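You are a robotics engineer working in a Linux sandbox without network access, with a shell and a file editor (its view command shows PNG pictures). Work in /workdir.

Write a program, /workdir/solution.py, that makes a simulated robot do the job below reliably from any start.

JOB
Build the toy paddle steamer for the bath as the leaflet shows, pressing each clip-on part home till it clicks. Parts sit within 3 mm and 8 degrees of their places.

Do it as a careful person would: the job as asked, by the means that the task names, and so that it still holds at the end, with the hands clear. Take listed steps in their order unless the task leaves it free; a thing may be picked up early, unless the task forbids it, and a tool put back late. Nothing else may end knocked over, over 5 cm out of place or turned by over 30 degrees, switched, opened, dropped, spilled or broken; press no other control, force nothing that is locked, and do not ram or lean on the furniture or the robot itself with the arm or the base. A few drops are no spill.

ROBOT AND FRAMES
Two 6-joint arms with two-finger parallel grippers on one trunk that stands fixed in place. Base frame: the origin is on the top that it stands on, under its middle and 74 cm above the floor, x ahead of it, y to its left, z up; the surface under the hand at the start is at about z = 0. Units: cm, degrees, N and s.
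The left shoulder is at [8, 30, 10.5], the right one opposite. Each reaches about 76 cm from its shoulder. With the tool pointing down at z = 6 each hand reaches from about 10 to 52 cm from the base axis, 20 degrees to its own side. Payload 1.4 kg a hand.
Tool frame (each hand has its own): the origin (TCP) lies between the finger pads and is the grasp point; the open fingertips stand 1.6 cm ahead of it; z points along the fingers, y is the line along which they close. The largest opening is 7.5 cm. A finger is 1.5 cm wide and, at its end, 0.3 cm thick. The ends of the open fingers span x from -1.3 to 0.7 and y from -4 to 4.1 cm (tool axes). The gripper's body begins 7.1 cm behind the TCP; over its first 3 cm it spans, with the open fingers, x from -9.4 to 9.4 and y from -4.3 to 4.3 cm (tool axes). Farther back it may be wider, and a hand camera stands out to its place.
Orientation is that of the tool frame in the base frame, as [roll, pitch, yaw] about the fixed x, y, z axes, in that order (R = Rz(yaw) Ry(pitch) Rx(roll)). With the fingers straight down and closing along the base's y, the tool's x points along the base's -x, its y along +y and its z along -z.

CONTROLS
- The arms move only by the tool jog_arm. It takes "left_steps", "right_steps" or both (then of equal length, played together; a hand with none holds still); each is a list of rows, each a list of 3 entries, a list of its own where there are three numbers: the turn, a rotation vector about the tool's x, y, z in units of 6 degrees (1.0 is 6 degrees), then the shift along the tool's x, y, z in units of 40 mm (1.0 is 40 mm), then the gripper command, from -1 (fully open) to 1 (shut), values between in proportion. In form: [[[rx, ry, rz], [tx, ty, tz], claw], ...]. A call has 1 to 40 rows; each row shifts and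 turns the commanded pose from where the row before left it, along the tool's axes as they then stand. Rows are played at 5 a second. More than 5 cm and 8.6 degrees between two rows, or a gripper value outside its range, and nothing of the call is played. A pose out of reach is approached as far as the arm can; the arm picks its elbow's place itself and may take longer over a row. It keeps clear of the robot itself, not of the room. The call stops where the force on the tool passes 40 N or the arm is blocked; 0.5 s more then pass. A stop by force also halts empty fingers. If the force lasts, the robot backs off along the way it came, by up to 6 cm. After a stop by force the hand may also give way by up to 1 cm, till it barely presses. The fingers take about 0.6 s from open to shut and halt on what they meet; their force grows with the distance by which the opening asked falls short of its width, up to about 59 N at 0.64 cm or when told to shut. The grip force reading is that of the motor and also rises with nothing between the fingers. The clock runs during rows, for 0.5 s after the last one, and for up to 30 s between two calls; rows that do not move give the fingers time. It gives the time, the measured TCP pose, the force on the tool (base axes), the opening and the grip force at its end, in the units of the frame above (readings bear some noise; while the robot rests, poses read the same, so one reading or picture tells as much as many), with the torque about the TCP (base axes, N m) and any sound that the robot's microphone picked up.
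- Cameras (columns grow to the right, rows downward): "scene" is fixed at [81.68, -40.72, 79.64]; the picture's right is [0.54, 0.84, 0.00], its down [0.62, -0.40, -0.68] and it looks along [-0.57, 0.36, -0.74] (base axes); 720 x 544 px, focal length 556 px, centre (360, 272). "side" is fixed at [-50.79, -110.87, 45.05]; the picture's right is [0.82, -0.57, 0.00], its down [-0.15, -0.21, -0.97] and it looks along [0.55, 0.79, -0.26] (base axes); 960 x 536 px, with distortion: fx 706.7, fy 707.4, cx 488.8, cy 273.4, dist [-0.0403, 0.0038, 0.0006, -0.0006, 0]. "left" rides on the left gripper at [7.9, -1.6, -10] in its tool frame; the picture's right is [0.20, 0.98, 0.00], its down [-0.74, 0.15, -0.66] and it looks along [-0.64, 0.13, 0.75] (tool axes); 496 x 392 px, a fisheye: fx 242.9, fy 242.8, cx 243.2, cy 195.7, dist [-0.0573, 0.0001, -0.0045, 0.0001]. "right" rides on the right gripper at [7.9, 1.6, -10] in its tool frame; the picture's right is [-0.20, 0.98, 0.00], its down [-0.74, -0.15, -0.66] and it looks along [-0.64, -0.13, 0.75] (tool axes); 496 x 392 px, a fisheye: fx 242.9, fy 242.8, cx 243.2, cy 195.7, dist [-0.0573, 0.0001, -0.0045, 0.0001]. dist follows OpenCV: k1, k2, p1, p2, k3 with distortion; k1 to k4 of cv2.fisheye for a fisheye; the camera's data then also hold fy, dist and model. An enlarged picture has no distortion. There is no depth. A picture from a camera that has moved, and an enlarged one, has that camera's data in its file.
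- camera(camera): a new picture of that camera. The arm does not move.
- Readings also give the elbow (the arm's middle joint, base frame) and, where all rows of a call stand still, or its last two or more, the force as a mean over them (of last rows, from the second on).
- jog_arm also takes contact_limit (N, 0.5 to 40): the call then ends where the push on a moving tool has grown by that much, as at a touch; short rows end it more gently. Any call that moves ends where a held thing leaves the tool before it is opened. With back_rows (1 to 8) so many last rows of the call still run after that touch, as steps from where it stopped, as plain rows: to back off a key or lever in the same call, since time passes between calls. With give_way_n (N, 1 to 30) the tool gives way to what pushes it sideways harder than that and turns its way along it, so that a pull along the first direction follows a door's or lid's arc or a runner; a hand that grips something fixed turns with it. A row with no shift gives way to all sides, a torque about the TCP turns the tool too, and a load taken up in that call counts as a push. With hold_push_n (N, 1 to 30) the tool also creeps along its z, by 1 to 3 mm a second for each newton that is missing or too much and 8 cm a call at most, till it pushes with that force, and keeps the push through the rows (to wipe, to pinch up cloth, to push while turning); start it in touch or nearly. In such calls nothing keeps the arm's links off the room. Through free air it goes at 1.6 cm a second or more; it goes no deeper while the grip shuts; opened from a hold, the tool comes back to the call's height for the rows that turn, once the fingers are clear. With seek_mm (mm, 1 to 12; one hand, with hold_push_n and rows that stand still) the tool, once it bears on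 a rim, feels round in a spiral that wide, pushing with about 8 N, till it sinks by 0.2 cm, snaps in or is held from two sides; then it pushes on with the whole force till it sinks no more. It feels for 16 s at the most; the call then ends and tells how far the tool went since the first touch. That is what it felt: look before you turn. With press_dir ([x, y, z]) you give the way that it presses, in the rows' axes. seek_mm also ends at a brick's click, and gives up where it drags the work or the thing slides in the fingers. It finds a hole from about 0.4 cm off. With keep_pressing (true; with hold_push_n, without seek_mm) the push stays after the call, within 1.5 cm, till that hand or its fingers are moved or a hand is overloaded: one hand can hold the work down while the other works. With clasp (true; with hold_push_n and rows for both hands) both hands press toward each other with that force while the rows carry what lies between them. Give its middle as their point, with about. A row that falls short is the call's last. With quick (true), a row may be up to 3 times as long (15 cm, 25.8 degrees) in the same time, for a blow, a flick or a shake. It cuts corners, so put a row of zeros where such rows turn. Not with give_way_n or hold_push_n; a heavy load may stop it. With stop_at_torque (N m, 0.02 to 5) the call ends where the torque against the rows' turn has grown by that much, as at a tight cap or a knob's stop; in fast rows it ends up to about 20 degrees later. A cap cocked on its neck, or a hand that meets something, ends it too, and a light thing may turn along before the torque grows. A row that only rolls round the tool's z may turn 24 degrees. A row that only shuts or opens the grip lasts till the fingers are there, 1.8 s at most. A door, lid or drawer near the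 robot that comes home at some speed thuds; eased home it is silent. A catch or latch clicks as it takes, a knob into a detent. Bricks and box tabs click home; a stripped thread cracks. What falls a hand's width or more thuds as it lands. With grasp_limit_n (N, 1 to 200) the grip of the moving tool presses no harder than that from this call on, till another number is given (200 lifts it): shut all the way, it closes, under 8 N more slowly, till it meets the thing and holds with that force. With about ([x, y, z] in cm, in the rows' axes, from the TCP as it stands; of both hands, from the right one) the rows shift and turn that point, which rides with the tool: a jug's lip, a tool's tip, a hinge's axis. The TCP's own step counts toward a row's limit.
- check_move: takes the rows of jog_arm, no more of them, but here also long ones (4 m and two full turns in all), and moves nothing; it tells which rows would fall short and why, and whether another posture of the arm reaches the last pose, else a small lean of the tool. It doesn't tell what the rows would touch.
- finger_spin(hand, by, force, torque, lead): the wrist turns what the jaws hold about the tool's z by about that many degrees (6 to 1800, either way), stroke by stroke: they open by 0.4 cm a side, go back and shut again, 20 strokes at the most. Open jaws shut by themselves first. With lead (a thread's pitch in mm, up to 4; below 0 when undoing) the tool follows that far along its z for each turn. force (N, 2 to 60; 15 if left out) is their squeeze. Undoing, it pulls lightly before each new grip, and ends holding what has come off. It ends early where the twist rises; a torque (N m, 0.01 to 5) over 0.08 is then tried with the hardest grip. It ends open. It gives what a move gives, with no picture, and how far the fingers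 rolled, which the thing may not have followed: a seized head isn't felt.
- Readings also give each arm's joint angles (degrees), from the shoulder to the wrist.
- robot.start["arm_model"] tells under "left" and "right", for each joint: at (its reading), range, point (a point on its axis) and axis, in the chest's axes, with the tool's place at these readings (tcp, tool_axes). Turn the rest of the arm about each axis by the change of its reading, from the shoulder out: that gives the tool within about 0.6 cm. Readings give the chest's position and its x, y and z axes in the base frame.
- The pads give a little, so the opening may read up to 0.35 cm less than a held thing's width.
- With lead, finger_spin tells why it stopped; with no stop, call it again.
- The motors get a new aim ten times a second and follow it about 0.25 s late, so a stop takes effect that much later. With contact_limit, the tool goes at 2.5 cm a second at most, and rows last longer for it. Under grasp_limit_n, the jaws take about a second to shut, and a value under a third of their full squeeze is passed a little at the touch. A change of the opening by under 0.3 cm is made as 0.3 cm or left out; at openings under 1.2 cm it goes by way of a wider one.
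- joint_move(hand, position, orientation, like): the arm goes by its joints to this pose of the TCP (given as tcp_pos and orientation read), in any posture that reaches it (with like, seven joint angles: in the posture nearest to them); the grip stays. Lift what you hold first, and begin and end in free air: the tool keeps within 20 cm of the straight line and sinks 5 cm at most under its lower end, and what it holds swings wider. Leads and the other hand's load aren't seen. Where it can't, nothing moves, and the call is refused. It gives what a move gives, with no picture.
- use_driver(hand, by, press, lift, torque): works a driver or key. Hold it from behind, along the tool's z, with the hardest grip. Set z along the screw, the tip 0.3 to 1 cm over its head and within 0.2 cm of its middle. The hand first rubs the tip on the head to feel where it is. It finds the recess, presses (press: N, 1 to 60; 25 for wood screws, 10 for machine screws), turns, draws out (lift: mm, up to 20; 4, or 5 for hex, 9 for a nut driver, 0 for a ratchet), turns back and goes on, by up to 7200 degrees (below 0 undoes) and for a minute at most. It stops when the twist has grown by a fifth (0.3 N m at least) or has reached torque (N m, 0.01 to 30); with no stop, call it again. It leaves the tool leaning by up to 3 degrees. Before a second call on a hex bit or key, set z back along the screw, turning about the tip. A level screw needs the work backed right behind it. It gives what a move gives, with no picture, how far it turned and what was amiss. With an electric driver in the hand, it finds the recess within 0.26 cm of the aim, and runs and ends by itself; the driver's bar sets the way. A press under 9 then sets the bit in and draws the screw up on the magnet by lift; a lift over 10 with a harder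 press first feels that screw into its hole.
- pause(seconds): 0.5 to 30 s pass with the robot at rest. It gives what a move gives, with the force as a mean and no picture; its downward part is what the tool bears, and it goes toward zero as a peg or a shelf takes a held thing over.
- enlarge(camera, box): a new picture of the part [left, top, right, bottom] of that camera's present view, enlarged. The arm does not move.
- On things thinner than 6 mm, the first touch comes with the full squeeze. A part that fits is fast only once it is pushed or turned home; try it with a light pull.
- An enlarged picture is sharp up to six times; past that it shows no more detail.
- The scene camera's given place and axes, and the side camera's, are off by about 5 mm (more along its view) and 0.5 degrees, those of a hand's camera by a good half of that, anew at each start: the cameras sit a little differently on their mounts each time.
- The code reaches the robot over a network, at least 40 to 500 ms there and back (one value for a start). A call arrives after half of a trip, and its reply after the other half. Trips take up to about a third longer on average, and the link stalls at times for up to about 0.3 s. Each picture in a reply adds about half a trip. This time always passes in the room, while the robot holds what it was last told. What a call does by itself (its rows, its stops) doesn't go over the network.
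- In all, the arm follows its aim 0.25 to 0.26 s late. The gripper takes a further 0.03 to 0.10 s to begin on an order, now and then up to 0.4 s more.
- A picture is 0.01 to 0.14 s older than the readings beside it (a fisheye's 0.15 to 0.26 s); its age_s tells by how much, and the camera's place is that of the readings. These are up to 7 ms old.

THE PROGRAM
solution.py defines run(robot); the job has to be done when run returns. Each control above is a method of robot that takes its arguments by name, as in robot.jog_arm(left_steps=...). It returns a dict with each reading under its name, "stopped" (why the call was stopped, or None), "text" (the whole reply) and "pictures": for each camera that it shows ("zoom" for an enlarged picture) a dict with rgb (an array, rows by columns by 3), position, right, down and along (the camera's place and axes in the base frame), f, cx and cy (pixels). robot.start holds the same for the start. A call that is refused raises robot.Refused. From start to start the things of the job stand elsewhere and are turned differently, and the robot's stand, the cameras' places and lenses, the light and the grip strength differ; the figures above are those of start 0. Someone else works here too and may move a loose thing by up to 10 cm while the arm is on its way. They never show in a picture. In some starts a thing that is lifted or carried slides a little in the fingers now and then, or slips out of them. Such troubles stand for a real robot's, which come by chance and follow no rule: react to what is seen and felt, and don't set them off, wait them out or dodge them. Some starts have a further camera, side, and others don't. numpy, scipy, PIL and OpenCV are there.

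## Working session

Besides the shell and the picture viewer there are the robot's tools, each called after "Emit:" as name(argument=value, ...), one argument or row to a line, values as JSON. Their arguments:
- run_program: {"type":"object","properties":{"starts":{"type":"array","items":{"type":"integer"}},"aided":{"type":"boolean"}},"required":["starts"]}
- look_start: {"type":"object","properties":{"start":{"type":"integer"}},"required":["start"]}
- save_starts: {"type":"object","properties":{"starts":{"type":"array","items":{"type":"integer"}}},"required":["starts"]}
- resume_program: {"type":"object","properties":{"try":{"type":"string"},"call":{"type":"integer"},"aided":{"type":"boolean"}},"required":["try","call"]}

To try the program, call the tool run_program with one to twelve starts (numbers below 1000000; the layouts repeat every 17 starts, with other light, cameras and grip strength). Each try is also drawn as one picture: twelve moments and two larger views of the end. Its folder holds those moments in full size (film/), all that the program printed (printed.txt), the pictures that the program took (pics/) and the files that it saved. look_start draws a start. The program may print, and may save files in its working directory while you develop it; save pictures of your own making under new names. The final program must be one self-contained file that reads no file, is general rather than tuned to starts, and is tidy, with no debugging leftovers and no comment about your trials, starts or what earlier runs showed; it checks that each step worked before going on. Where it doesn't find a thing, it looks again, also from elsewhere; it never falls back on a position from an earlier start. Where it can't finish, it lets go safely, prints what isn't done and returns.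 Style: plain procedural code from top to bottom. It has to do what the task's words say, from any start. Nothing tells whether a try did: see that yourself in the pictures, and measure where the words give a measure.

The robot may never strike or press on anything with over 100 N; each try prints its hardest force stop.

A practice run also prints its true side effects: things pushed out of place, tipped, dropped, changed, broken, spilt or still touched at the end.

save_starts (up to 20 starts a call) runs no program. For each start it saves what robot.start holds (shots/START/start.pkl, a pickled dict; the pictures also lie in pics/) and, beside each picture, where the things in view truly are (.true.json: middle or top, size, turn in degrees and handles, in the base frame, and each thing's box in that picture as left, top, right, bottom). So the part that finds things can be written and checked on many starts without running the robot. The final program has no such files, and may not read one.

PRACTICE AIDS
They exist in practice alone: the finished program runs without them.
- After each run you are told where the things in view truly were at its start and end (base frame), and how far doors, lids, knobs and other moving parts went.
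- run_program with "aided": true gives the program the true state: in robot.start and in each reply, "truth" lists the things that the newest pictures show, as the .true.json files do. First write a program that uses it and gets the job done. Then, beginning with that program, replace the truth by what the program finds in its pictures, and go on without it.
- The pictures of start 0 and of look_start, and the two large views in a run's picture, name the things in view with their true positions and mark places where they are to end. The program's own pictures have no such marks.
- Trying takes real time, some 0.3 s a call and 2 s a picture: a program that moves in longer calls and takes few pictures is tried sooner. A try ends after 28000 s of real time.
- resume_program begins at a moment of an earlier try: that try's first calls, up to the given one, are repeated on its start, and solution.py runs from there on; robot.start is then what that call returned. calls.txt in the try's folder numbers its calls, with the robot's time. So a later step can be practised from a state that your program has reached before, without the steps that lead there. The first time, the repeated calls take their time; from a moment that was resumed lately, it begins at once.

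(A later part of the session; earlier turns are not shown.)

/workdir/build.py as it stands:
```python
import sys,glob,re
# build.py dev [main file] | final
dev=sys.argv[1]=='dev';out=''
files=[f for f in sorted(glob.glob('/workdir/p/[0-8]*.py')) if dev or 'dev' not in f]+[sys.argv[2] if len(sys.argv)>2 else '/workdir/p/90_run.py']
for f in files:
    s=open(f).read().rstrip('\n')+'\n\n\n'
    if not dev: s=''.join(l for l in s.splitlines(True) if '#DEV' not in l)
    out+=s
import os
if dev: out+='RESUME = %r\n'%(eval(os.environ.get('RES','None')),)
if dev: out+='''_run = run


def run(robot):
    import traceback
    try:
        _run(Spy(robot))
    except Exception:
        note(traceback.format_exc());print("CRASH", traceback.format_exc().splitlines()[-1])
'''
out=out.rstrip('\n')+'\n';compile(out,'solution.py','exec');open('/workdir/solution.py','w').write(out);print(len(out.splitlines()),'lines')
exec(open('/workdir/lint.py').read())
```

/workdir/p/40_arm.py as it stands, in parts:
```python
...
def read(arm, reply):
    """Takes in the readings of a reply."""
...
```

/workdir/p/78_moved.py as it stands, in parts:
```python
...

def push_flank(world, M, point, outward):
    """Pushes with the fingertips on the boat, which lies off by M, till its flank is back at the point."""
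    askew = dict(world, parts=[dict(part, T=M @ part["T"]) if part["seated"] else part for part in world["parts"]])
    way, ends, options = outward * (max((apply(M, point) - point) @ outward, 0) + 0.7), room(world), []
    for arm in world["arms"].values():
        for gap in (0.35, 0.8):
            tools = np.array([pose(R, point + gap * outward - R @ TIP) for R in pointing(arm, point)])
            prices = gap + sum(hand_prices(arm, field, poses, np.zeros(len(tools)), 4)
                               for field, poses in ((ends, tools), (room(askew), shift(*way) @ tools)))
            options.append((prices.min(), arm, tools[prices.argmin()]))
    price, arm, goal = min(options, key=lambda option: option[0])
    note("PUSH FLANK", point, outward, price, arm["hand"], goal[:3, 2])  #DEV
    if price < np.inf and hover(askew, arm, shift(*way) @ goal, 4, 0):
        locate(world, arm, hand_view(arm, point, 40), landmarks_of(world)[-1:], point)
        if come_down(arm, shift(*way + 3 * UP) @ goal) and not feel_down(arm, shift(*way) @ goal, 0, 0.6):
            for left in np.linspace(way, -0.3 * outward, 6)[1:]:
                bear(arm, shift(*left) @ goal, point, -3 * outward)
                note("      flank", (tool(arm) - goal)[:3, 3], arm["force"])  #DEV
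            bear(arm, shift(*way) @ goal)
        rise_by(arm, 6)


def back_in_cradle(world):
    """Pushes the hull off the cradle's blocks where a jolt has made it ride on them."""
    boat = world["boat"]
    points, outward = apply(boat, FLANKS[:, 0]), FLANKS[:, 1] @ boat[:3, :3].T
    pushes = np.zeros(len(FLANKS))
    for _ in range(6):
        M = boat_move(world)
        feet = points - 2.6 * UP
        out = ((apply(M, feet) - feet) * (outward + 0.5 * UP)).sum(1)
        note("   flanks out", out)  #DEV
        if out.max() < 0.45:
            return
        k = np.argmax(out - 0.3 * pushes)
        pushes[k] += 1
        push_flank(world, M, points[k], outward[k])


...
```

```bash
cd /workdir && cut -c1-260 runs/042_start1015/log.txt | sed -n '150,420p' | grep -v "   pic\|down \|hover\|travel\|rested"; cat pics.py
```

```text
1075.2 #814 c13       flank [-0.74  0.19 -0.14] [ 8.1 -2.5  1.8]
1076.1 #815 c13       flank [-0.8   0.13 -0.09] [ 9.4 -1.6  0.3]
1076.8 #816 c13       flank [-0.8   0.11 -0.11] [ 8.2 -2.4  2.1]
1086.0 #820 c13 locate left reach 0.44 support 0.69 n 536 [-0.05 -0.08  0.06] [-0.05  0.03  0.04] chi 0.9
1086.0 #821 c14 boat move [np.float64(0.76), np.float64(0.38), np.float64(0.38), np.float64(0.75), np.float64(0.76), np.float64(0.76), np.float64(0.4), np.float64(0.36), np.float64(0.39)] [-0.94 -9.51 -0.03] [0.1  0.1  0.59]
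1086.0 #821 c14    flanks out [ 0.21  0.38  0.67 -0.23  0.69 -0.19]
1086.0 #821 c14 PUSH FLANK [46.51 -6.27  3.5 ] [ 1.   -0.07 -0.  ] inf left [-0.41  0.14 -0.9 ]
1088.8 #823 c15 locate left reach 0.14 support 0.69 n 530 [-0.09 -0.12 -0.14] [ 0.09 -0.04  0.06] chi 11.6
1088.8 #824 c15 boat move [np.float64(0.76), np.float64(0.38), np.float64(0.38), np.float64(0.75), np.float64(0.75), np.float64(0.76), np.float64(0.39), np.float64(0.35), np.float64(0.39)] [-0.98 -9.56 -0.21] [0.12 0.05 0.63]
1088.8 #824 c15    flanks out [ 0.29  0.34  0.75 -0.27  0.72 -0.19]
1088.8 #824 c16 PUSH FLANK [47.56  7.69  3.5 ] [ 1.   -0.07 -0.  ] 1.95 left [-0.02 -0.19 -0.98]
1097.9 #827 c16 locate left reach 0.40 support 0.82 n 594 [ 0.04 -0.05 -0.08] [-0.05 -0.29  0.04] chi 7.2
1109.4 #835 c16       flank [-0.62  0.25 -0.24] [ 6.4 -1.2  0.7]
1110.2 #836 c16       flank [-0.66  0.22 -0.22] [ 7.8 -1.4  0.1]
1111.0 #837 c16       flank [-0.71  0.24 -0.21] [ 8.5 -1.6  0.6]
1111.8 #838 c16       flank [-0.75  0.16 -0.2 ] [ 9.3 -1.9  0.1]
1112.5 #839 c16       flank [-0.78  0.11 -0.17] [ 9.9 -1.5  0.1]
1121.6 #843 c16 locate left reach 0.44 support 0.69 n 540 [-0.12 -0.2   0.02] [ 0.03 -0.04  0.09] chi 1.6
1121.6 #844 c17 boat move [np.float64(0.76), np.float64(0.37), np.float64(0.37), np.float64(0.78), np.float64(0.78), np.float64(0.75), np.float64(0.41), np.float64(0.36), np.float64(0.41)] [-1.06 -9.61 -0.13] [0.13 0.06 0.63]
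1121.6 #844 c17    flanks out [ 0.28  0.35  0.74 -0.27  0.74 -0.19]
1121.6 #844 c17 PUSH FLANK [43.64 12.8   3.5 ] [ 0.07  1.   -0.  ] 1.06 left [ 0.35 -0.35 -0.87]
1128.7 #847 c18 locate left reach 0.40 support 0.73 n 714 [-0.11 -0.44 -0.17] [-0.05  0.02 -0.07] chi 6.5
1138.9 #854 c18       flank [ 0.05 -0.08  0.11] [-2.1  2.2  0.2]
1139.7 #855 c18       flank [ 0.11 -0.16  0.15] [-4.1  3.4 -1.2]
1140.5 #856 c18       flank [ 0.09 -0.24  0.14] [-4.1  4.5 -0.4]
1141.5 #857 c18       flank [ 0.1  -0.28  0.06] [-2.6  5.2  1.6]
1142.2 #858 c18       flank [ 0.09 -0.31  0.03] [-1.6  4.7  1.9]
1149.8 #862 c18 locate left reach 0.44 support 0.68 n 531 [-0.21 -0.18 -0.04] [ 0.04 -0.01  0.04] chi 2.1
1149.8 #863 c19 boat move [np.float64(0.77), np.float64(0.37), np.float64(0.36), np.float64(0.78), np.float64(0.78), np.float64(0.77), np.float64(0.37), np.float64(0.35), np.float64(0.34)] [-0.91 -9.45 -0.54] [ 0.13 -0.04  0.6 ]
1149.8 #863 c19    flanks out [ 0.35  0.26  0.79 -0.33  0.68 -0.18]
1149.8 #863 c19 PUSH FLANK [ 41.7  -13.02   3.5 ] [-0.07 -1.    0.  ] 1.08 right [ 0.4   0.38 -0.84]
1165.2 #868 c19 locate right reach 0.41 support 0.73 n 596 [ 0.06 -0.53  0.24] [ 0.07 -0.05 -0.03] chi 7.7
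1175.3 #875 c19       flank [0.01 0.24 0.28] [ 1.6 -1.3  0.5]
1176.1 #876 c19       flank [-0.01  0.42  0.27] [-2.2 -3.5 -0.6]
1176.9 #877 c19       flank [-0.01  0.45  0.25] [-5.  -5.  -0.2]
1177.7 #878 c19       flank [-0.    0.47  0.18] [-3.6 -6.1  1.3]
1178.5 #879 c19       flank [-0.04  0.54  0.09] [-2.9 -6.   1.9]
1182.7 #881 c19 STEP 19 look_over
1187.9 #883 c20 locate right reach 0.42 support 0.67 n 414 [-0.58 -0.28  0.15] [-0.33  0.12  0.04] chi 21.8
1187.9 #884 c20 locate right reach 0.10 support 0.30 n 360 [-0.03 -0.01  0.04] [0.03 0.   0.06] chi 7.2
1187.9 #885 c21 refit barrel support 0.33 n 640 [-4.33  0.79 -0.  ] [-0.39  0.59 -0.16]
1187.9 #885 c21 IS ON? barrel 0.12 free 0.00 colour 0.24 [ 0.61 -0.   -0.  ] [-0.01  0.01 -0.02] False False
1191.0 #887 c21 locate right reach 0.22 support 0.68 n 408 [-0.08 -0.4   0.26] [-0.06  0.24  0.06] chi 30.3
1191.0 #888 c22 locate right reach 0.10 support 0.36 n 360 [ 0.04 -0.14  0.3 ] [-0.11  0.02  0.03] chi 38.2
1191.0 #889 c22 refit barrel support 0.37 n 717 [-4.07 -1.93 -0.  ] [-0.7   0.09  0.61]
1191.0 #889 c22 IS ON? barrel 0.13 free 0.00 colour 0.30 [-0.25  0.71 -0.  ] [-0.   -0.01 -0.  ] False False
1191.0 #889 c22 LOST barrel
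1191.0 #889 c22 saved w10b.pkl call 889
1191.0 #889 c22 STEP 10 guard rss ['237444', '135008']
1191.0 #889 c23 FIND barrel [42.15 -6.93  6.56]
1205.1 #892 c23 locate left reach 0.42 support 0.70 n 443 [-0.02 -0.07 -0.15] [-0.06 -0.11 -0.09] chi 2.3
1205.1 #894 c24 identify [42.15 -6.93  6.26] [('barrel', '0.51')]
1205.1 #895 c25 identify [41.82 -7.5   6.25] [('barrel', '0.52')]
1205.1 #895 c25 lead barrel 0.52 [41.13 -6.31  7.5 ]
1216.6 #898 c25 locate right reach 0.43 support 0.66 n 546 [-0.12 -0.45 -0.1 ] [-0.22 -0.01 -0.03] chi 9.5
1216.6 #899 c26 identify [41.13 -6.31  7.5 ] [('barrel', '0.45')]
1228.0 #902 c26 locate left reach 0.41 support 0.70 n 402 [-0.4  -0.23  0.14] [0.07 0.22 0.03] chi 11.2
1228.0 #903 c27 identify [41.13 -6.31  7.5 ] [('barrel', '0.54')]
1228.0 #903 c27 plan guard take 0.72 (best 0.71) put 1.27 total 1.99 (seat best 1.26) h 0 g 749 2.30 end 0 1 [37.23  0.94  5.26] 1.00
1228.0 #904 c27    allowed? every row is in reach
1238.0 #908 c27 locate left reach 0.40 support 0.68 n 329 [ 0.31 -0.13  0.21] [-0.05 -0.06 -0.02] chi 4.5
1238.0 #909 c27 refit guard support 0.80 n 510 [-0.31 -0.06 -0.32] [-0.14  0.14 -0.11]
1238.0 #909 c27    off [ 0.38 -0.18  1.81] gap 0.34 spare 2.2 True
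1241.2 #911 c27 refit guard support 0.80 n 485 [-0.26 -0.13  0.12] [-0.03 -0.05 -0.07]
1241.2 #911 c27    off [ 0.04 -0.08  0.03] gap 0.34 spare 2.2 True
1245.5 #914 c27 at grasp [-0.01  0.06  0.05] [ 0.5 -0.4  1.8]
1247.7 #916 c27 closed gap 2.24 width 2.30 55.70 [ 2.  -3.9  5.9]
1248.7 #918 c28 refit guard support 0.82 n 423 [-0.04 -0.01  0.  ] [ 0.   -0.02 -0.04]
1248.7 #918 c28 grip off plan [-0.01 -0.2  -0.  ] [-0.06  0.    0.08]
1248.7 #918 c28    suited turn 0.00 gap 0.30 free 14.4
1253.8 #921 c28 locate left reach 0.40 support 0.55 n 336 [ 0.02 -0.34 -0.03] [-0.16 -0.27 -0.09] chi 11.5
1253.8 #921 c28    settled deck 0.43 n 232 [ 0.   -0.04 -3.01] [-0.   0.1 -0. ]
1253.8 #922 c28 refit guard support 0.81 n 418 [0.09 0.02 0.05] [0.   0.01 0.01]
1253.8 #922 c28    suited turn 0.00 gap 0.30 free 15.0
1257.0 #924 c29 locate left reach 0.33 support 0.35 n 250 [-0.11 -0.49 -0.29] [ 0.11 -0.02 -0.18] chi 15.4
1257.0 #924 c29 Traceback (most recent call last):
  File "solution.py", line 3095, in run
    build(world)
    ~~~~~^^^^^^^
  File "solution.py", line 2968, in build
    done = do_step(world, step)
  File "solution.py", line 2932, in do_step
    carry(world, move)
    ~~~~~^^^^^^^^^^^^^
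  File "solution.py", line 2577, in carry
    elif fits and fit_on(world, move, end):
                  ~~~~~~^^^^^^^^^^^^^^^^^^
  File "solution.py", line 2498, in fit_on
    seen = line_up(world, arm, step, end, aim) if fits else None
           ~~~~~~~^^^^^^^^^^^^^^^^^^^^^^^^^^^^
  File "solution.py", line 2430, in line_up
    move = look_at_boat(world, arm, base_of(world, step), point, max(8, SHAPES[kind]["radius"] + 4))
  File "solution.py", line 2097, in look_at_boat
    break_off(world, arm, "the boat does not sit in its cradle as it did")
    ~~~~~~~~~^^^^^^^^^^^^^^^^^^^^^^^^^^^^^^^^^^^^^^^^^^^^^^^^^^^^^^^^^^^^^
  File "solution.py", line 1192, in break_off
    raise BoardMoved(reason)
<run_path>.BoardMoved: the boat does not sit in its cradle as it did

1257.0 #924 c29 BOARD MOVED?
1263.4 #927 c31 board move support 0.77 n 522 [-0.   -0.01  0.    0.22  0.09  0.03]
1267.5 #928 c31 PUT BACK guard 0.20
1272.3 #931 c31 locate left reach 0.40 support 0.69 n 309 [ 0.1  -0.02  0.18] [-0.13  0.01  0.09] chi 3.0
1272.3 #932 c32 refit guard support 0.82 n 405 [-0.1   0.06 -0.08] [ 0.   -0.02 -0.02]
1272.3 #932 c32    suited turn 0.00 gap 0.30 free 38.6
1283.5 #943 c32 refit guard support 0.80 n 475 [-0.99  0.03 -0.04] [ 0.03 -0.24  0.05]
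1285.2 #944 c32 saved wr.pkl call 944
1290.4 #948 c32 locate left reach 0.44 support 0.69 n 538 [-0.26 -0.11  0.16] [0.09 0.1  0.03] chi 4.7
1290.4 #949 c33 boat move [np.float64(0.76), np.float64(0.37), np.float64(0.36), np.float64(0.77), np.float64(0.77), np.float64(0.48), np.float64(0.41), np.float64(0.33), np.float64(0.37)] [-0.82 -9.46 -0.17] [0.09 0.05 0.62]
1290.4 #949 c33    flanks out [ 0.26  0.36  0.71 -0.22  0.68 -0.17]
1290.4 #949 c33 PUSH FLANK [47.56  7.69  3.5 ] [ 1.   -0.07 -0.  ] 1.94 left [-0.02 -0.19 -0.98]
1299.4 #952 c33 locate left reach 0.40 support 0.82 n 596 [-0.05 -0.02  0.03] [ 0.02 -0.27  0.03] chi 5.3
1310.1 #959 c33       flank [-0.7   0.28 -0.31] [ 5.8 -1.2  0.7]
1310.9 #960 c33       flank [-0.73  0.28 -0.32] [ 7.9 -1.5  1.4]
1311.7 #961 c33       flank [-0.74  0.27 -0.31] [ 9.4 -0.7  1.1]
1312.6 #962 c33       flank [-0.75  0.24 -0.29] [ 8.4 -0.1  0.2]
1313.4 #963 c33       flank [-0.75  0.21 -0.28] [9.6 0.2 1.3]
1322.6 #967 c34 locate left reach 0.44 support 0.78 n 528 [-0.3  -0.03 -0.02] [0.   0.02 0.06] chi 3.1
1322.6 #968 c34 boat move [np.float64(0.75), np.float64(0.73), np.float64(0.75), np.float64(0.75), np.float64(0.72), np.float64(0.51), np.float64(0.4), np.float64(0.45), np.float64(0.44)] [-0.15 -0.48  0.46] [ 0.   -0.01 -0.05]
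1322.6 #968 c34    flanks out [ 0.   -0.05 -0.07  0.01  0.05 -0.09]
1322.6 #968 c34 STEP 19 look_over
1322.6 #968 c34 saved w10b.pkl call 968
1322.6 #968 c34 STEP 10 guard rss ['253096', '128124']
1322.6 #968 c40 plan barrel take 1.53 (best 1.27) put 0.66 total 5.47 (seat best 2.14) h 1 g 742 1.70 end 2 19 [25.1 -1.9  0.9] 1.00
1335.1 #970 c40    allowed? every row is in reach
1345.1 #974 c41 locate right reach 0.42 support 0.78 n 472 [-0.43 -0.15 -0.05] [-0.07  0.19  0.1 ] chi 9.5
1345.1 #975 c41 refit barrel support 0.72 n 515 [-0.8  10.34 -0.12] [ 0.81  0.05 -0.02]
1345.1 #975 c42 plan guard take 1.29 (best 0.93) put 1.61 total 2.90 (seat best 1.24) h 1 g 224 2.30 end 0 1 [37.23  0.94  5.26] 1.00
1345.1 #976 c42    allowed? every row is in reach
1355.7 #980 c42 locate right reach 0.42 support 0.76 n 430 [-0.09  0.05  0.37] [-0.16  0.18  0.02] chi 7.4
1355.7 #981 c42 refit guard support 0.85 n 452 [ 0.07  0.18 -0.59] [0.06 0.13 0.13]
1355.7 #981 c42    off [ 0.09 -0.68  1.69] gap 0.33 spare 2.2 True
1358.7 #983 c42 refit guard support 0.84 n 494 [-0.26  0.21  0.14] [-0.03 -0.04  0.11]
1358.7 #983 c42    off [-0.04 -0.03  0.11] gap 0.33 spare 2.2 True
1363.0 #986 c42 at grasp [-0.03 -0.    0.07] [-0.1 -0.3  2.1]
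1365.4 #988 c42 closed gap 2.24 width 2.30 56.50 [-1.3 -4.6  3.1]
1366.4 #990 c42 refit guard support 0.82 n 373 [-0.25 -0.11 -0.13] [0.03 0.03 0.09]
1366.4 #990 c42 grip off plan [0.16 0.41 0.08] [-0.04 -0.03 -0.01]
1366.4 #990 c42    suited turn 0.01 gap 0.25 free 18.7
1372.4 #993 c43 locate right reach 0.41 support 0.69 n 405 [0.12 0.21 0.33] [-0.07  0.09  0.1 ] chi 5.2
1372.4 #993 c43    settled deck 0.77 n 298 [-0.13 -0.19  0.04] [-0.05  0.04  0.01]
1372.4 #994 c43 refit guard support 0.84 n 374 [ 0.16  0.05 -0.11] [-0.01 -0.03 -0.23]
# pics.py RUN n1 n2 ... [-c cols] [-s size]: sheet of debug pictures -> v/s.jpg
import sys,glob,cv2,numpy as np
a=sys.argv[1:];cols=4;size=400
if '-c' in a: i=a.index('-c');cols=int(a[i+1]);del a[i:i+2]
if '-s' in a: i=a.index('-s');size=int(a[i+1]);del a[i:i+2]
ims=[];run=None
for x in a:
    if '_' in x: run=glob.glob('/workdir/runs/*'+x)[-1];continue
    for n in (range(int(x.split('-')[0]),int(x.split('-')[1])+1) if '-' in x else [int(x)]):
        for f in glob.glob(run+'/d/%03d_*.jpg'%n):
            im=cv2.resize(cv2.imread(f),(size,size),interpolation=cv2.INTER_AREA);t=f.split('/')[-1][:-4]
            cv2.putText(im,t,(3,14),0,.45,(0,0,0),3);cv2.putText(im,t,(3,14),0,.45,(0,255,255),1);ims.append(im)
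while len(ims)%cols and len(ims)>cols: ims.append(0*ims[0])
cv2.imwrite('/workdir/v/s.jpg',np.vstack([np.hstack(ims[i:i+cols]) for i in range(0,len(ims),cols)]),[1,88])
```

View /workdir/runs/042_start1015/film.png

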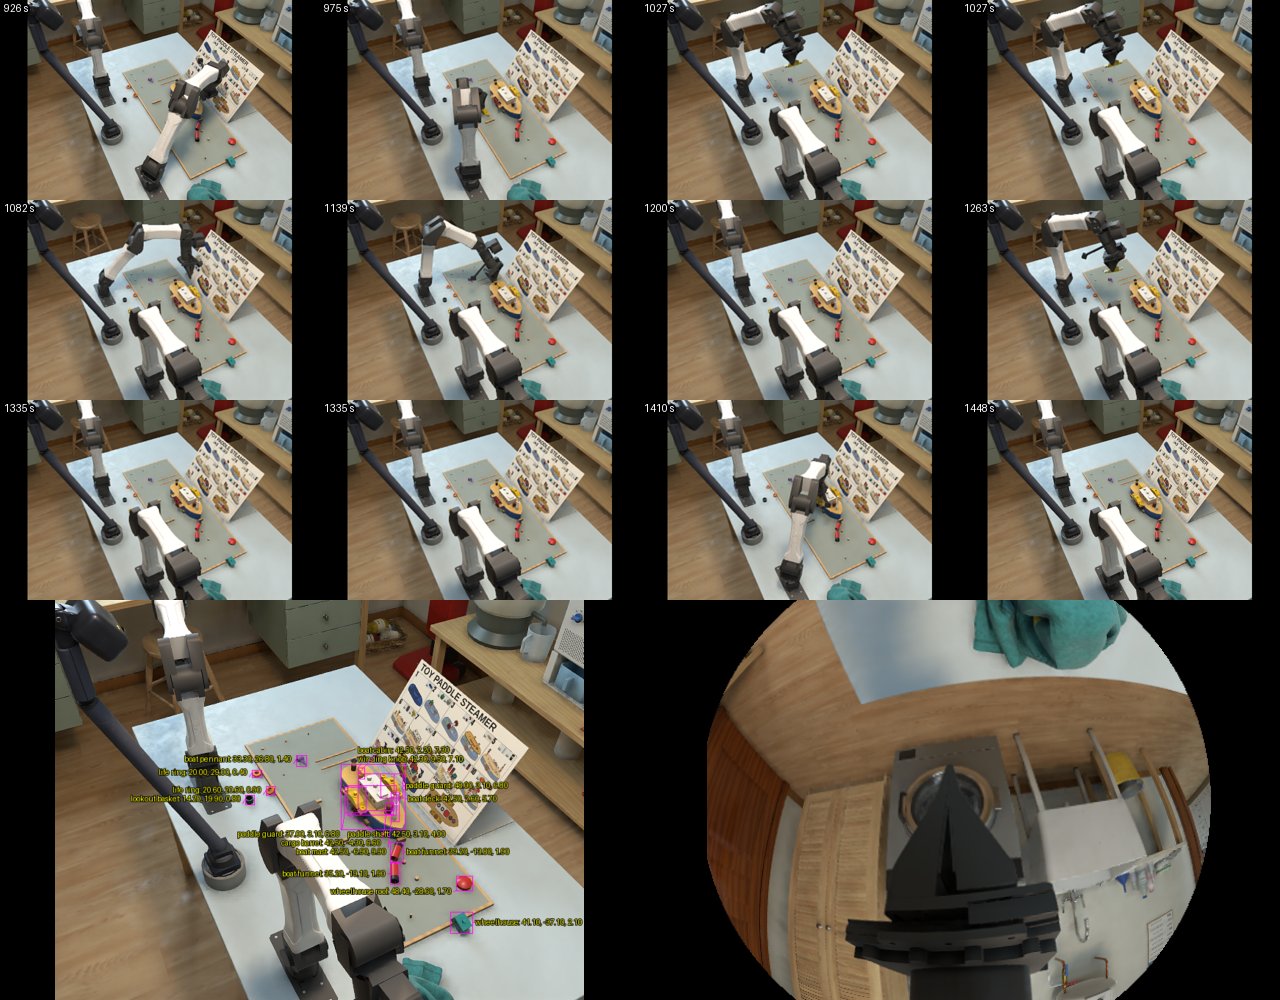

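```bash
cd /workdir && grep -n "def bear" -A14 p/*.py | cut -d- -f3- | head -30 && python - <<'E'
import re
f='p/78_moved.py'; s=open(f).read()
s=s.replace('''def push_flank(world, M, point, outward):''','''def push_flank(world, M, point, outward, force):''')
s=s.replace('''point, -3 * outward)''','''point, -force * outward)''')
s=s.replace('''        k = np.argmax(out - 0.3 * pushes)
        pushes[k] += 1
        push_flank(world, M, points[k], outward[k])
''','''        k = np.argmax(np.where(out < 0.45, -np.inf, out - pushes))
        push_flank(world, M, points[k], outward[k], min(3 + 1.5 * pushes[k], 6))
        pushes[k] += 1
''')
open(f,'w').write(s)
E
diff p_bak039/78_moved.py p/78_moved.py; RES="('/workdir/v/w1015.pkl',10,11)" python build.py dev
```

```text
p/65_hold.py:36:def bear(arm, goal, point=None, push=None, cm=0.3):
    """Commands the tool to a pose nearby, and beyond it so far that it pushes on a point with this force.

    Tells whether it got there. If the pose is too far off, the tool lets up instead.
    """
    q = posture(arm, goal)
    if leeway(arm, q) < -1.5 or not close_by(tool(arm), goal, 2.5, 12):
        note("BEAR REFUSED", leeway(arm, q), difference(tool(arm), goal, np.zeros(3)))  #DEV
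        jog(arm, [arm["q"] + arm["lag"]], cm=cm, rest=0)
        return False
    give = 0 if push is None else np.degrees(jacobian(arm, point, q).T @ push / STIFFNESS)
    return jog(arm, [q + arm["lag"] + give], cm=cm, degrees=5 * cm, rest=0)


def feel_down(arm, goal, lowest, step=0.3):
72c72
< def push_flank(world, M, point, outward):
---
> def push_flank(world, M, point, outward, force):
88c88
<                 bear(arm, shift(*left) @ goal, point, -3 * outward)
---
>                 bear(arm, shift(*left) @ goal, point, -force * outward)
106c106,107
<         k = np.argmax(out - 0.3 * pushes)
---
>         k = np.argmax(np.where(out < 0.45, -np.inf, out - pushes))
>         push_flank(world, M, points[k], outward[k], min(3 + 1.5 * pushes[k], 6))
108d108
<         push_flank(world, M, points[k], outward[k])
3124 lines
```

Emit:
resume_program(
  try="039_start1015",
  call=721,
)

```text
start 1015: the program ran to its end; ended at 1260 s after 201 calls; force stops 0; side effects: none; picture: runs/043_start1015/film.png
truly, at the start (base frame, cm): ballast weight middle [38.5, 43.2, 1.7], turned -149.0 degrees; clockwork motor middle [53.3, 30.3, 3.2], turned 139.0 degrees; paddle shaft middle [43.4, 23.4, 3.5], turned -90.0 degrees; boat deck middle [23.4, 7.6, 2.1], turned -6.0 degrees; life ring middle [20.7, 20.6, 0.9], turned 154.0 degrees; life ring middle [20.0, 29.0, 0.4], turned -150.0 degrees; cargo barrel middle [34.5, 40.9, 2.2], turned 167.0 degrees; lookout basket middle [14.2, 19.9, 0.8], turned 7.0 degrees; winding knob middle [44.7, 31.5, 1.5], turned -117.0 degrees; boat cabin middle [49.9, -22.3, 2.9], turned -2.0 degrees; paddle guard middle [31.4, -19.5, 2.4], turned -90.0 degrees; boat funnel middle [39.2, -13.8, 1.9], turned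 134.0 degrees; boat funnel middle [35.6, -19.6, 1.9], turned 131.0 degrees; wheelhouse middle [41.1, -37.0, 2.1], turned -173.0 degrees; wheelhouse roof middle [48.4, -28.6, 1.7], turned -83.0 degrees; boat mast middle [32.4, -30.5, 5.5], turned -90.0 degrees
truly, at the end (base frame, cm): paddle shaft middle [42.3, 3.0, 4.0], turned -89.0 degrees; boat deck middle [42.5, 2.5, 5.7], turned -89.0 degrees; life ring middle [20.6, 20.6, 0.9], turned 154.0 degrees; life ring middle [20.0, 29.0, 0.4], turned -150.0 degrees; cargo barrel middle [42.6, -4.4, 6.6], turned -50.0 degrees; lookout basket middle [14.2, 19.9, 0.8], turned 7.0 degrees; winding knob middle [42.3, 9.5, 7.1], turned 89.0 degrees; boat cabin middle [42.5, 2.1, 7.3], turned -89.0 degrees; paddle guard middle [47.9, 3.1, 6.8], turned 91.0 degrees; boat funnel middle [39.2, -13.9, 1.9], turned 134.0 degrees; paddle guard middle [36.9, 3.0, 6.8], turned 91.0 degrees; boat funnel middle [35.2, -19.1, 1.9], turned 146.0 degrees; wheelhouse middle [41.1, -37.1, 2.1], turned -176.0 degrees; wheelhouse roof middle [48.4, -28.6, 1.7], turned -83.0 degrees; boat mast middle [42.5, -7.0, 9.9], turned -57.0 degrees; boat pennant middle [33.2, 26.8, 1.4], turned 96.0 degrees
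Broken off: the boat does not sit in its cradle as it did
Not done: the wheelhouse is not on the cabin.
Not done: the funnel is not on the cabin.
Not done: the funnel is not on the cabin.
Not done: the ring is not on the guard.
Not done: the ring is not on the guard.
Not done: the roof is not on the wheelhouse.
Not done: the basket is not on the mast.
Not done: the flag is not on the mast.
```

```bash
cd /workdir && cut -c1-230 runs/043_start1015/log.txt | sed -n '/BOARD MOVED/,$p' | grep -v "   pic\|down \|hover\|travel\|rested" | sed 's/np.float64//g' | head -90
```

```text
1009.4 #771 c7 BOARD MOVED?
1016.8 #774 c9 board move support 0.78 n 520 [-0.   -0.   -0.    0.15  0.17 -0.04]
1020.6 #775 c9 PUT BACK guard 0.21
1025.3 #778 c9 locate left reach 0.40 support 0.78 n 259 [-0.25 -0.23 -0.02] [-0.1  -0.04  0.02] chi 3.8
1025.3 #779 c9 refit guard support 0.81 n 423 [-0.07 -0.06 -0.06] [0.   0.   0.01]
1025.3 #779 c9    suited turn 0.00 gap 0.30 free 39.1
1036.3 #789 c9 refit guard support 0.82 n 477 [-0.44 -0.3   0.1 ] [ 0.02 -0.22  0.03]
1038.1 #790 c9 saved wr.pkl call 790
1043.1 #794 c10 locate left reach 0.44 support 0.71 n 532 [-0.23 -0.67  0.07] [ 0.04  0.16 -0.08] chi 20.0
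1043.1 #795 c10 boat move [(0.78), (0.38), (0.39), (0.78), (0.77), (0.78), (0.37), (0.33), (0.34)] [-0.95 -9.04 -0.11] [ 0.22 -0.02  0.75]
1043.1 #795 c10    flanks out [ 0.41  0.35  0.88 -0.27  0.88 -0.21]
1043.1 #795 c11 PUSH FLANK [47.56  7.69  3.5 ] [ 1.   -0.07 -0.  ] 1.96 left [-0.02 -0.19 -0.98]
1052.1 #798 c11 locate left reach 0.40 support 0.80 n 603 [ 0.07 -0.01  0.02] [-0.04 -0.28 -0.02] chi 6.5
1063.5 #806 c11       flank [-0.69  0.1  -0.38] [-1.   1.  -0.2]
1064.3 #807 c11       flank [-0.72  0.09 -0.35] [ 7.5 -0.8  0.7]
1065.1 #808 c11       flank [-0.73  0.07 -0.36] [ 8.8 -0.4 -0.3]
1065.9 #809 c11       flank [-0.73  0.06 -0.37] [ 8.2 -0.3  1.7]
1066.7 #810 c11       flank [-0.73  0.04 -0.33] [11.4 -0.7  0.7]
1075.7 #814 c11 locate left reach 0.44 support 0.69 n 532 [-0.13 -0.27  0.03] [0.05 0.04 0.11] chi 2.8
1075.7 #815 c12 boat move [(0.76), (0.38), (0.43), (0.75), (0.76), (0.76), (0.36), (0.34), (0.4)] [-1.03 -9.56 -0.01] [0.12 0.05 0.67]
1075.7 #815 c12    flanks out [ 0.31  0.36  0.73 -0.22  0.76 -0.17]
1075.7 #815 c12 PUSH FLANK [46.51 -6.27  3.5 ] [ 1.   -0.07 -0.  ] inf left [-0.41  0.14 -0.9 ]
1078.5 #817 c12 locate left reach 0.13 support 0.69 n 533 [ 0.01 -0.11 -0.06] [0.03 0.01 0.03] chi 2.5
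1078.5 #818 c13 boat move [(0.75), (0.36), (0.42), (0.74), (0.75), (0.75), (0.39), (0.31), (0.39)] [-0.93 -9.5  -0.1 ] [0.14 0.09 0.63]
1078.5 #818 c13    flanks out [ 0.24  0.39  0.74 -0.26  0.74 -0.21]
1078.5 #818 c13 PUSH FLANK [47.56  7.69  3.5 ] [ 1.   -0.07 -0.  ] 1.96 left [-0.02 -0.19 -0.98]
1087.0 #821 c13 locate left reach 0.40 support 0.76 n 589 [0.01 0.01 0.05] [-0.03 -0.17  0.  ] chi 2.3
1099.2 #829 c13       flank [-0.79  0.24 -0.2 ] [ 1.5  0.2 -1.1]
1100.0 #830 c13       flank [-0.81  0.25 -0.16] [ 8.4 -2.1  0.8]
1100.8 #831 c13       flank [-0.84  0.22 -0.16] [ 8.4 -1.5  0.7]
1101.6 #832 c13       flank [-0.88  0.17 -0.12] [11.  -0.3  1.1]
1102.4 #833 c13       flank [-0.9   0.16 -0.09] [11.2 -1.3  0.1]
1112.1 #837 c13 locate left reach 0.44 support 0.68 n 539 [-0.16 -0.15  0.06] [0.02 0.   0.12] chi 2.1
1112.1 #838 c14 boat move [(0.76), (0.35), (0.38), (0.75), (0.75), (0.76), (0.38), (0.33), (0.4)] [-0.93 -9.55 -0.08] [0.11 0.08 0.6 ]
1112.1 #838 c14    flanks out [ 0.24  0.36  0.7  -0.25  0.7  -0.21]
1112.1 #838 c14 PUSH FLANK [46.51 -6.27  3.5 ] [ 1.   -0.07 -0.  ] inf left [-0.41  0.14 -0.9 ]
1114.7 #840 c15 locate left reach 0.13 support 0.70 n 530 [ 0.   -0.04 -0.18] [-0.01 -0.02  0.  ] chi 6.1
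1114.7 #841 c15 boat move [(0.76), (0.37), (0.4), (0.74), (0.76), (0.76), (0.41), (0.35), (0.39)] [-0.9  -9.6  -0.17] [0.11 0.09 0.6 ]
1114.7 #841 c15    flanks out [ 0.22  0.38  0.72 -0.26  0.69 -0.2 ]
1114.7 #841 c15 PUSH FLANK [47.56  7.69  3.5 ] [ 1.   -0.07 -0.  ] 1.95 left [-0.02 -0.19 -0.98]
1123.6 #844 c16 locate left reach 0.40 support 0.81 n 594 [-0.02 -0.01  0.01] [-0.03 -0.31 -0.03] chi 7.3
1136.3 #852 c16       flank [-0.88  0.18 -0.04] [-0.3  0.7 -2.3]
1137.2 #853 c16       flank [-0.92  0.17 -0.03] [ 9.  -0.6  3. ]
1138.0 #854 c16       flank [-0.9   0.14 -0.15] [12.1 -2.   0.8]
1138.8 #855 c16       flank [-0.9   0.11 -0.12] [11.8 -0.5  0.3]
1139.6 #856 c16       flank [-0.95  0.08 -0.09] [12.1 -1.6 -0.2]
1150.1 #860 c16 locate left reach 0.44 support 0.78 n 544 [-0.23 -0.09  0.06] [0.02 0.08 0.08] chi 3.4
1150.1 #861 c16 boat move [(0.75), (0.75), (0.74), (0.74), (0.75), (0.58), (0.6), (0.53), (0.44)] [-0.21 -0.5   0.44] [ 0.11 -0.08  0.01]
1150.1 #861 c16    flanks out [ 0.1  -0.09  0.07 -0.09  0.2  -0.17]
1150.1 #861 c16 STEP 19 look_over
1164.0 #865 c17 locate right reach 0.42 support 0.76 n 413 [-0.17  0.11 -0.26] [-0.01  0.1   0.14] chi 5.5
1164.0 #866 c17 locate right reach 0.10 support 0.79 n 358 [-0.05  0.04  0.39] [0.03 0.   0.04] chi 31.6
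1164.0 #867 c17 refit barrel support 0.76 n 616 [ 1.06 -0.15 -0.  ] [-0.   -0.03  0.12]
1164.0 #867 c17 IS ON? barrel 0.76 free 0.76 colour 0.76 [ 1.01 -0.21  0.  ] [ 0.   -0.    0.12] True False
1164.0 #867 c17 saved w10b.pkl call 867
1164.0 #867 c17 STEP 10 guard rss ['249684', '128060']
1164.0 #867 c18 plan guard take 0.74 (best 0.74) put 1.25 total 1.99 (seat best 1.24) h 0 g 742 2.30 end 0 1 [37.23  0.94  5.26] 1.00
1172.2 #869 c18    allowed? every row is in reach
1180.6 #873 c18 locate left reach 0.40 support 0.79 n 300 [ 0.07 -0.06  0.23] [ 0.03  0.01 -0.1 ] chi 2.1
1180.6 #874 c18 refit guard support 0.81 n 474 [-0.07 -0.13  0.05] [-0.11  0.07 -0.11]
1180.6 #874 c18    off [ 0.07 -0.11  1.72] gap 0.30 spare 2.2 True
1183.6 #876 c18 refit guard support 0.81 n 470 [-0.   -0.32  0.03] [-0.02 -0.03 -0.04]
1183.6 #876 c18    off [-0.03 -0.06  0.08] gap 0.31 spare 2.2 True
1187.9 #879 c18 at grasp [-0.02  0.05 -0.02] [0.8 0.  1.9]
1190.6 #881 c18 closed gap 2.24 width 2.30 56.50 [ 0.9 -2.   4.9]
1191.6 #883 c19 refit guard support 0.81 n 390 [ 0.03 -0.24 -0.07] [ 0.01 -0.02 -0.05]
1191.6 #883 c19 grip off plan [-0.21 -0.05  0.11] [-0.05 -0.    0.02]
1191.6 #883 c19    suited turn 0.00 gap 0.30 free 19.8
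1196.6 #886 c19 locate left reach 0.40 support 0.75 n 346 [-0.09 -0.29  0.22] [-0.13  0.09 -0.02] chi 5.6
1196.6 #886 c19    settled deck 0.84 n 279 [-0.28 -0.08  0.02] [-0.03  0.03  0.  ]
1196.6 #887 c19 refit guard support 0.84 n 389 [0.1  0.04 0.07] [0.   0.01 0.01]
1196.6 #887 c19    suited turn 0.00 gap 0.30 free 20.6
1199.7 #889 c19 locate left reach 0.33 support 0.73 n 225 [ 0.07 -0.09  0.17] [-0.02  0.02  0.03] chi 1.6
1199.7 #889 c19    settled deck 0.73 n 155 [ 0.19 -0.35  0.09] [-0.05 -0.02  0.01]
1199.7 #889 c19    align [ 0.09  0.6  -0.31] [0.01 0.1  0.17] [ 4.  -3.2  2.2] [ 0.11 -0.6   1.06 -0.88  0.25 -0.32]
1202.4 #891 c19 locate left reach 0.23 support 0.74 n 228 [ 0.02 -0.03  0.13] [-0.03  0.04  0.04] chi 2.0
1202.4 #891 c19    settled deck 0.74 n 157 [-0.02 -0.1   0.03] [-0.02 -0.    0.  ]
1202.4 #891 c19    align [ 0.29 -0.39 -0.29] [-0.05  0.   -0.1 ] [ 3.5 -3.   1.5] [ 0.15 -0.51  0.85 -0.77  0.18 -0.46]
1207.0 #896 c19 refit guard support 0.83 n 381 [-0.02  0.05 -0.03] [ 0.   -0.01 -0.01]
1207.0 #897 c20    boat support 0.75 [-0.04 -0.38  0.49] [ 0.06  0.17 -0.1 ]
1207.0 #897 c20    settled deck 0.79 n 174 [-0.05  0.17  0.09] [ 0.   -0.01  0.01]
1207.0 #897 c20    touch [ 0.17 -0.27 -0.06] [ 0.   -0.01  0.13] entry 0.69 aim [0. 0. 0.] [ 1.8 -3.7  7.2]
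1209.7 #898 c20       press 8.00 [0.32 0.1  0.06] [-5.7  5.2  2.6] low 0.00
1210.8 #899 c20       press 11.50 [0.39 0.17 0.03] [-2.9 -0.5 11.1] low 0.00
1212.0 #900 c20       press 15.00 [ 0.46  0.18 -0.04] [-6.4  2.2 13.5] low 0.00
1212.0 #901 c20 ODD jog_arm 901 ['heard: snap']
1213.2 #901 c20       press 18.50 [ 0.44  0.21 -0.16] [-6.4  1.4 17.7] low 0.00
1215.4 #902 c20    pressed True True
1218.0 #905 c20 locate left reach 0.39 support 0.75 n 250 [-0.54 -0.31  0.61] [ 0.24 -0.09 -0.07] chi 22.8
1218.0 #906 c20 refit guard support 0.81 n 465 [ 0.12 -0.23  0.06] [ 0.04 -0.03  0.08]
```

```bash
cd /workdir && python build.py final && diff final_039.py solution.py; grep -nE "DEV|pickle|open\(|RESUME|note\(|import " solution.py; python -m pyflakes solution.py 2>&1 | head; grep -nE "#" solution.py | grep -viE "^[0-9]+:# -----" | wc -l
```

```text
2944 lines
966c966
< RINGS = np.array([0, 1, 2, 3, 5, 7, 9, 11, 14, 17, 20, 25, 32])
---
> RINGS = np.array([0, 1, 2, 3, 5, 7, 9, 11, 14, 17, 20, 25, 32, 39])
1128a1129
>     berths = 1.2 if arm["located"] else 1.5, 1.8 if arm["held"] else 2.7
1139,1141c1140,1143
<         needed = np.minimum(1.2 if arm["located"] else 1.5, (room_at_ends - 0.3 + 0.25 * away).min(1))
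<         tried.append(((gaps - needed).min(), (gaps[away[:, 1] < away[:, 0]] < -0.15).any(), way))
<         if tried[-1][0] >= -0.01:
---
>         possible = (room_at_ends - 0.3 + 0.25 * away).min(1)
>         shortfalls = [max((np.minimum(berth, possible) - gaps).max(), 0.01) for berth in berths]
>         tried.append((shortfalls, (gaps[away[:, 1] < away[:, 0]] < -0.15).any(), way))
>         if max(shortfalls) == 0.01:
1143c1145
<     _, barred, way = max(tried, key=lambda t: t[0])
---
>     _, barred, way = min(tried, key=lambda t: t[0])
1182a1185,1191
> def break_off(world, arm, reason):
>     """Breaks the work off so that things are put straight, unless that has been done too often."""
>     if world["alarms_left"]:
>         world.update(alarms_left=world["alarms_left"] - 1, astray=arm)
>         raise BoardMoved(reason)
> 
> 
1255,1257c1264,1265
<     if in_view and world["alarms_left"] and (result["support"] < 0.44 or d @ prior @ d > 150):
<         world.update(alarms_left=world["alarms_left"] - 1, astray=arm)
<         raise BoardMoved("the board is not where it was")
---
>     if in_view and (result["support"] < 0.44 or d @ prior @ d > 150):
>         break_off(world, arm, "the board is not where it was")
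2057a2066,2067
>         if not loaded:
>             break_off(world, arm, "the boat does not sit in its cradle as it did")
2682c2692
< def push_flank(world, M, point, outward):
---
> def push_flank(world, M, point, outward, force):
2697c2707
<                 bear(arm, shift(*left) @ goal, point, -3 * outward)
---
>                 bear(arm, shift(*left) @ goal, point, -force * outward)
2713c2723,2724
<         k = np.argmax(out - 0.3 * pushes)
---
>         k = np.argmax(np.where(out < 0.45, -np.inf, out - pushes))
>         push_flank(world, M, points[k], outward[k], min(3 + 1.5 * pushes[k], 6))
2715d2725
<         push_flank(world, M, points[k], outward[k])
5:import os
6:import time
7:from functools import cache
12:import cv2
13:import numpy as np
14:from scipy.spatial import ConvexHull, KDTree
15:from scipy.spatial.transform import Rotation
python3.13: No module named pyflakes
18
```

```bash
cd /workdir && cp solution.py final_044.py && rm -rf p_bak044 && cp -r p p_bak044 && sed -n 1112,1150p solution.py && sed -n 2055,2080p solution.py; grep -nE "#" solution.py | grep -viE "^[0-9]+:# -----"
```

```text
            return posture(arm, T)
    return q - [0, 1.3 * height, 0, 0, 0, 0]


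def exits(arm, q):
    """Ways from a posture into the open: upward, or back along the fingers first."""
    back = posture(arm, tool(arm, q) @ shift(0, 0, -5))
    return ([[raised(arm, q, h) for h in heights] for heights in ((2,), (5,), (3, 10), (5, 16))]
            + [[back, raised(arm, back, h)] for h in (3, 10) if leeway(arm, back) > 0])


def clear_way(field, arm, goal, high):
    """The shortest of some ways to a posture that keeps well clear of everything, else the roomiest.

    There is none if the hand would meet something toward the way's end.
    """
    start, tried = arm["aim"], []
    berths = 1.2 if arm["located"] else 1.5, 1.8 if arm["held"] else 2.7
    ends = chain(np.array([start, goal]))[:, 6, :3, 3]
    room_at_ends = clearance_at(arm, field, np.array([start, goal]), arm["gap"])
    ways = [] if high else [[goal]] + [out + back[::-1] + [goal] for out in exits(arm, start)
                                       for back in exits(arm, goal)]
    ways.sort(key=lambda way: norm(np.diff([start] + way, axis=0)).sum())
    ways += [[raised(arm, start, h), np.r_[start[0], bent, 0, start[5]], np.r_[goal[0], bent, 0, goal[5]],
              raised(arm, goal, h), goal] for bent in ((-15, 15, 45), (0, -10, 45)) for h in (5, 12)]
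    for way in ways:
        q = np.vstack([between(a, b, 0.6, 2) for a, b in zip([start] + way, way)])
        away, gaps = norm(chain(q)[:, 6, None, :3, 3] - ends), clearance_at(arm, field, q, arm["gap"])
        possible = (room_at_ends - 0.3 + 0.25 * away).min(1)
        shortfalls = [max((np.minimum(berth, possible) - gaps).max(), 0.01) for berth in berths]
        tried.append((shortfalls, (gaps[away[:, 1] < away[:, 0]] < -0.15).any(), way))
        if max(shortfalls) == 0.01:
            break
    _, barred, way = min(tried, key=lambda t: t[0])
    return [] if barred else way


def travel(world, arm, goal, opening=None):
    """Takes the arm to a posture, if need be by a high way, and sets the fingers there. Tells whether it got there."""
    return result["T"] if result["support"] > 0.45 else part["T"]


def look_at_boat(world, arm, base, point, radius, loaded=False):
    """Gives the move by which a seated part, the base, is seen off its nominal pose; nothing if the boat isn't seen.

    The hand takes its bearings from the picture, unless it is loaded and bends; then the bend is part of the move.
    """
    view, move = hand_view(arm, point, radius), HERE
    marks = landmarks_of(world) if radius > 12 else boat_marks(world)
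    if loaded or not locate(world, arm, view, marks, point):
        if not loaded:
            break_off(world, arm, "the boat does not sit in its cradle as it did")
        for reach in (0.5, 0.1):
            result = fit(view, marks, move, spread(1, 0.4), reach, hiding(world, arm, marks), point, HERE, 600, 2)
            move = result["T"] if result["support"] > 0.3 else move
        if move is HERE:
            return None
        view["T"] = inv(move) @ view["T"]
    return move @ settled(world, arm, view, base) @ inv(base["T"])


def flat_width(view, middle, along, across):
    """How wide the evenly coloured face round a point is in one direction."""
    lengths, width = np.arange(0.7, 1.7, 0.01), 0
    for side in (1, -1):
363:# A finger in the tool's frame, with its pad at y = 0: z, then its back and front in x and its inside and outside in y.
385:# The leaflet's steps in their order: the part, what takes it, its seat in the boat's frame,
386:# and how far above the seat it comes free.
595:# The hue, its tolerance and the least saturation of each coloured material.
600:# The parts that have much the colour of what lies round them, and a weight that makes up for faint edges.
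797:# A posture holds the angles of the base, shoulder and elbow and of the wrist's pitch, sway and roll.
806:# The errors of an arm's readings: joint offsets, the shoulder's pose, a part that passes as the arm moves on,
807:# and the pose of the camera's mount about the fingertips. Turns are in radians.
1376:# The colour by which each part is noticed, and the least area of it in cm2; large parts come first.
1557:# Postures of the left arm for looking over the table; the right arm's are their mirror images.
1715:# Where a part may be pinched: the point, the turn about z of the closing line from y, and the width there.
1734:# Where a lying part may also be pinched between its top and its foot: the point and the width there.
1739:# Points of the finger's pad in the tool's x and z, and how far each lies from the pad's edge.
1846:# The directions in a part's frame that point up when it lies on its side.
2108:# The joints' stiffness in N cm for each radian, and turns that take up the play of those that a descent leaves alone.
2344:# The parts that clip on: the height of their tops, and the opening of the fingertips that press on them.
2349:# The most that the wrist is asked to bear, in N cm, and how far the arm bends unread, in cm for each N.
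2627:# Places on the outside of the hull where a fingertip may push, each with its outward direction.
```

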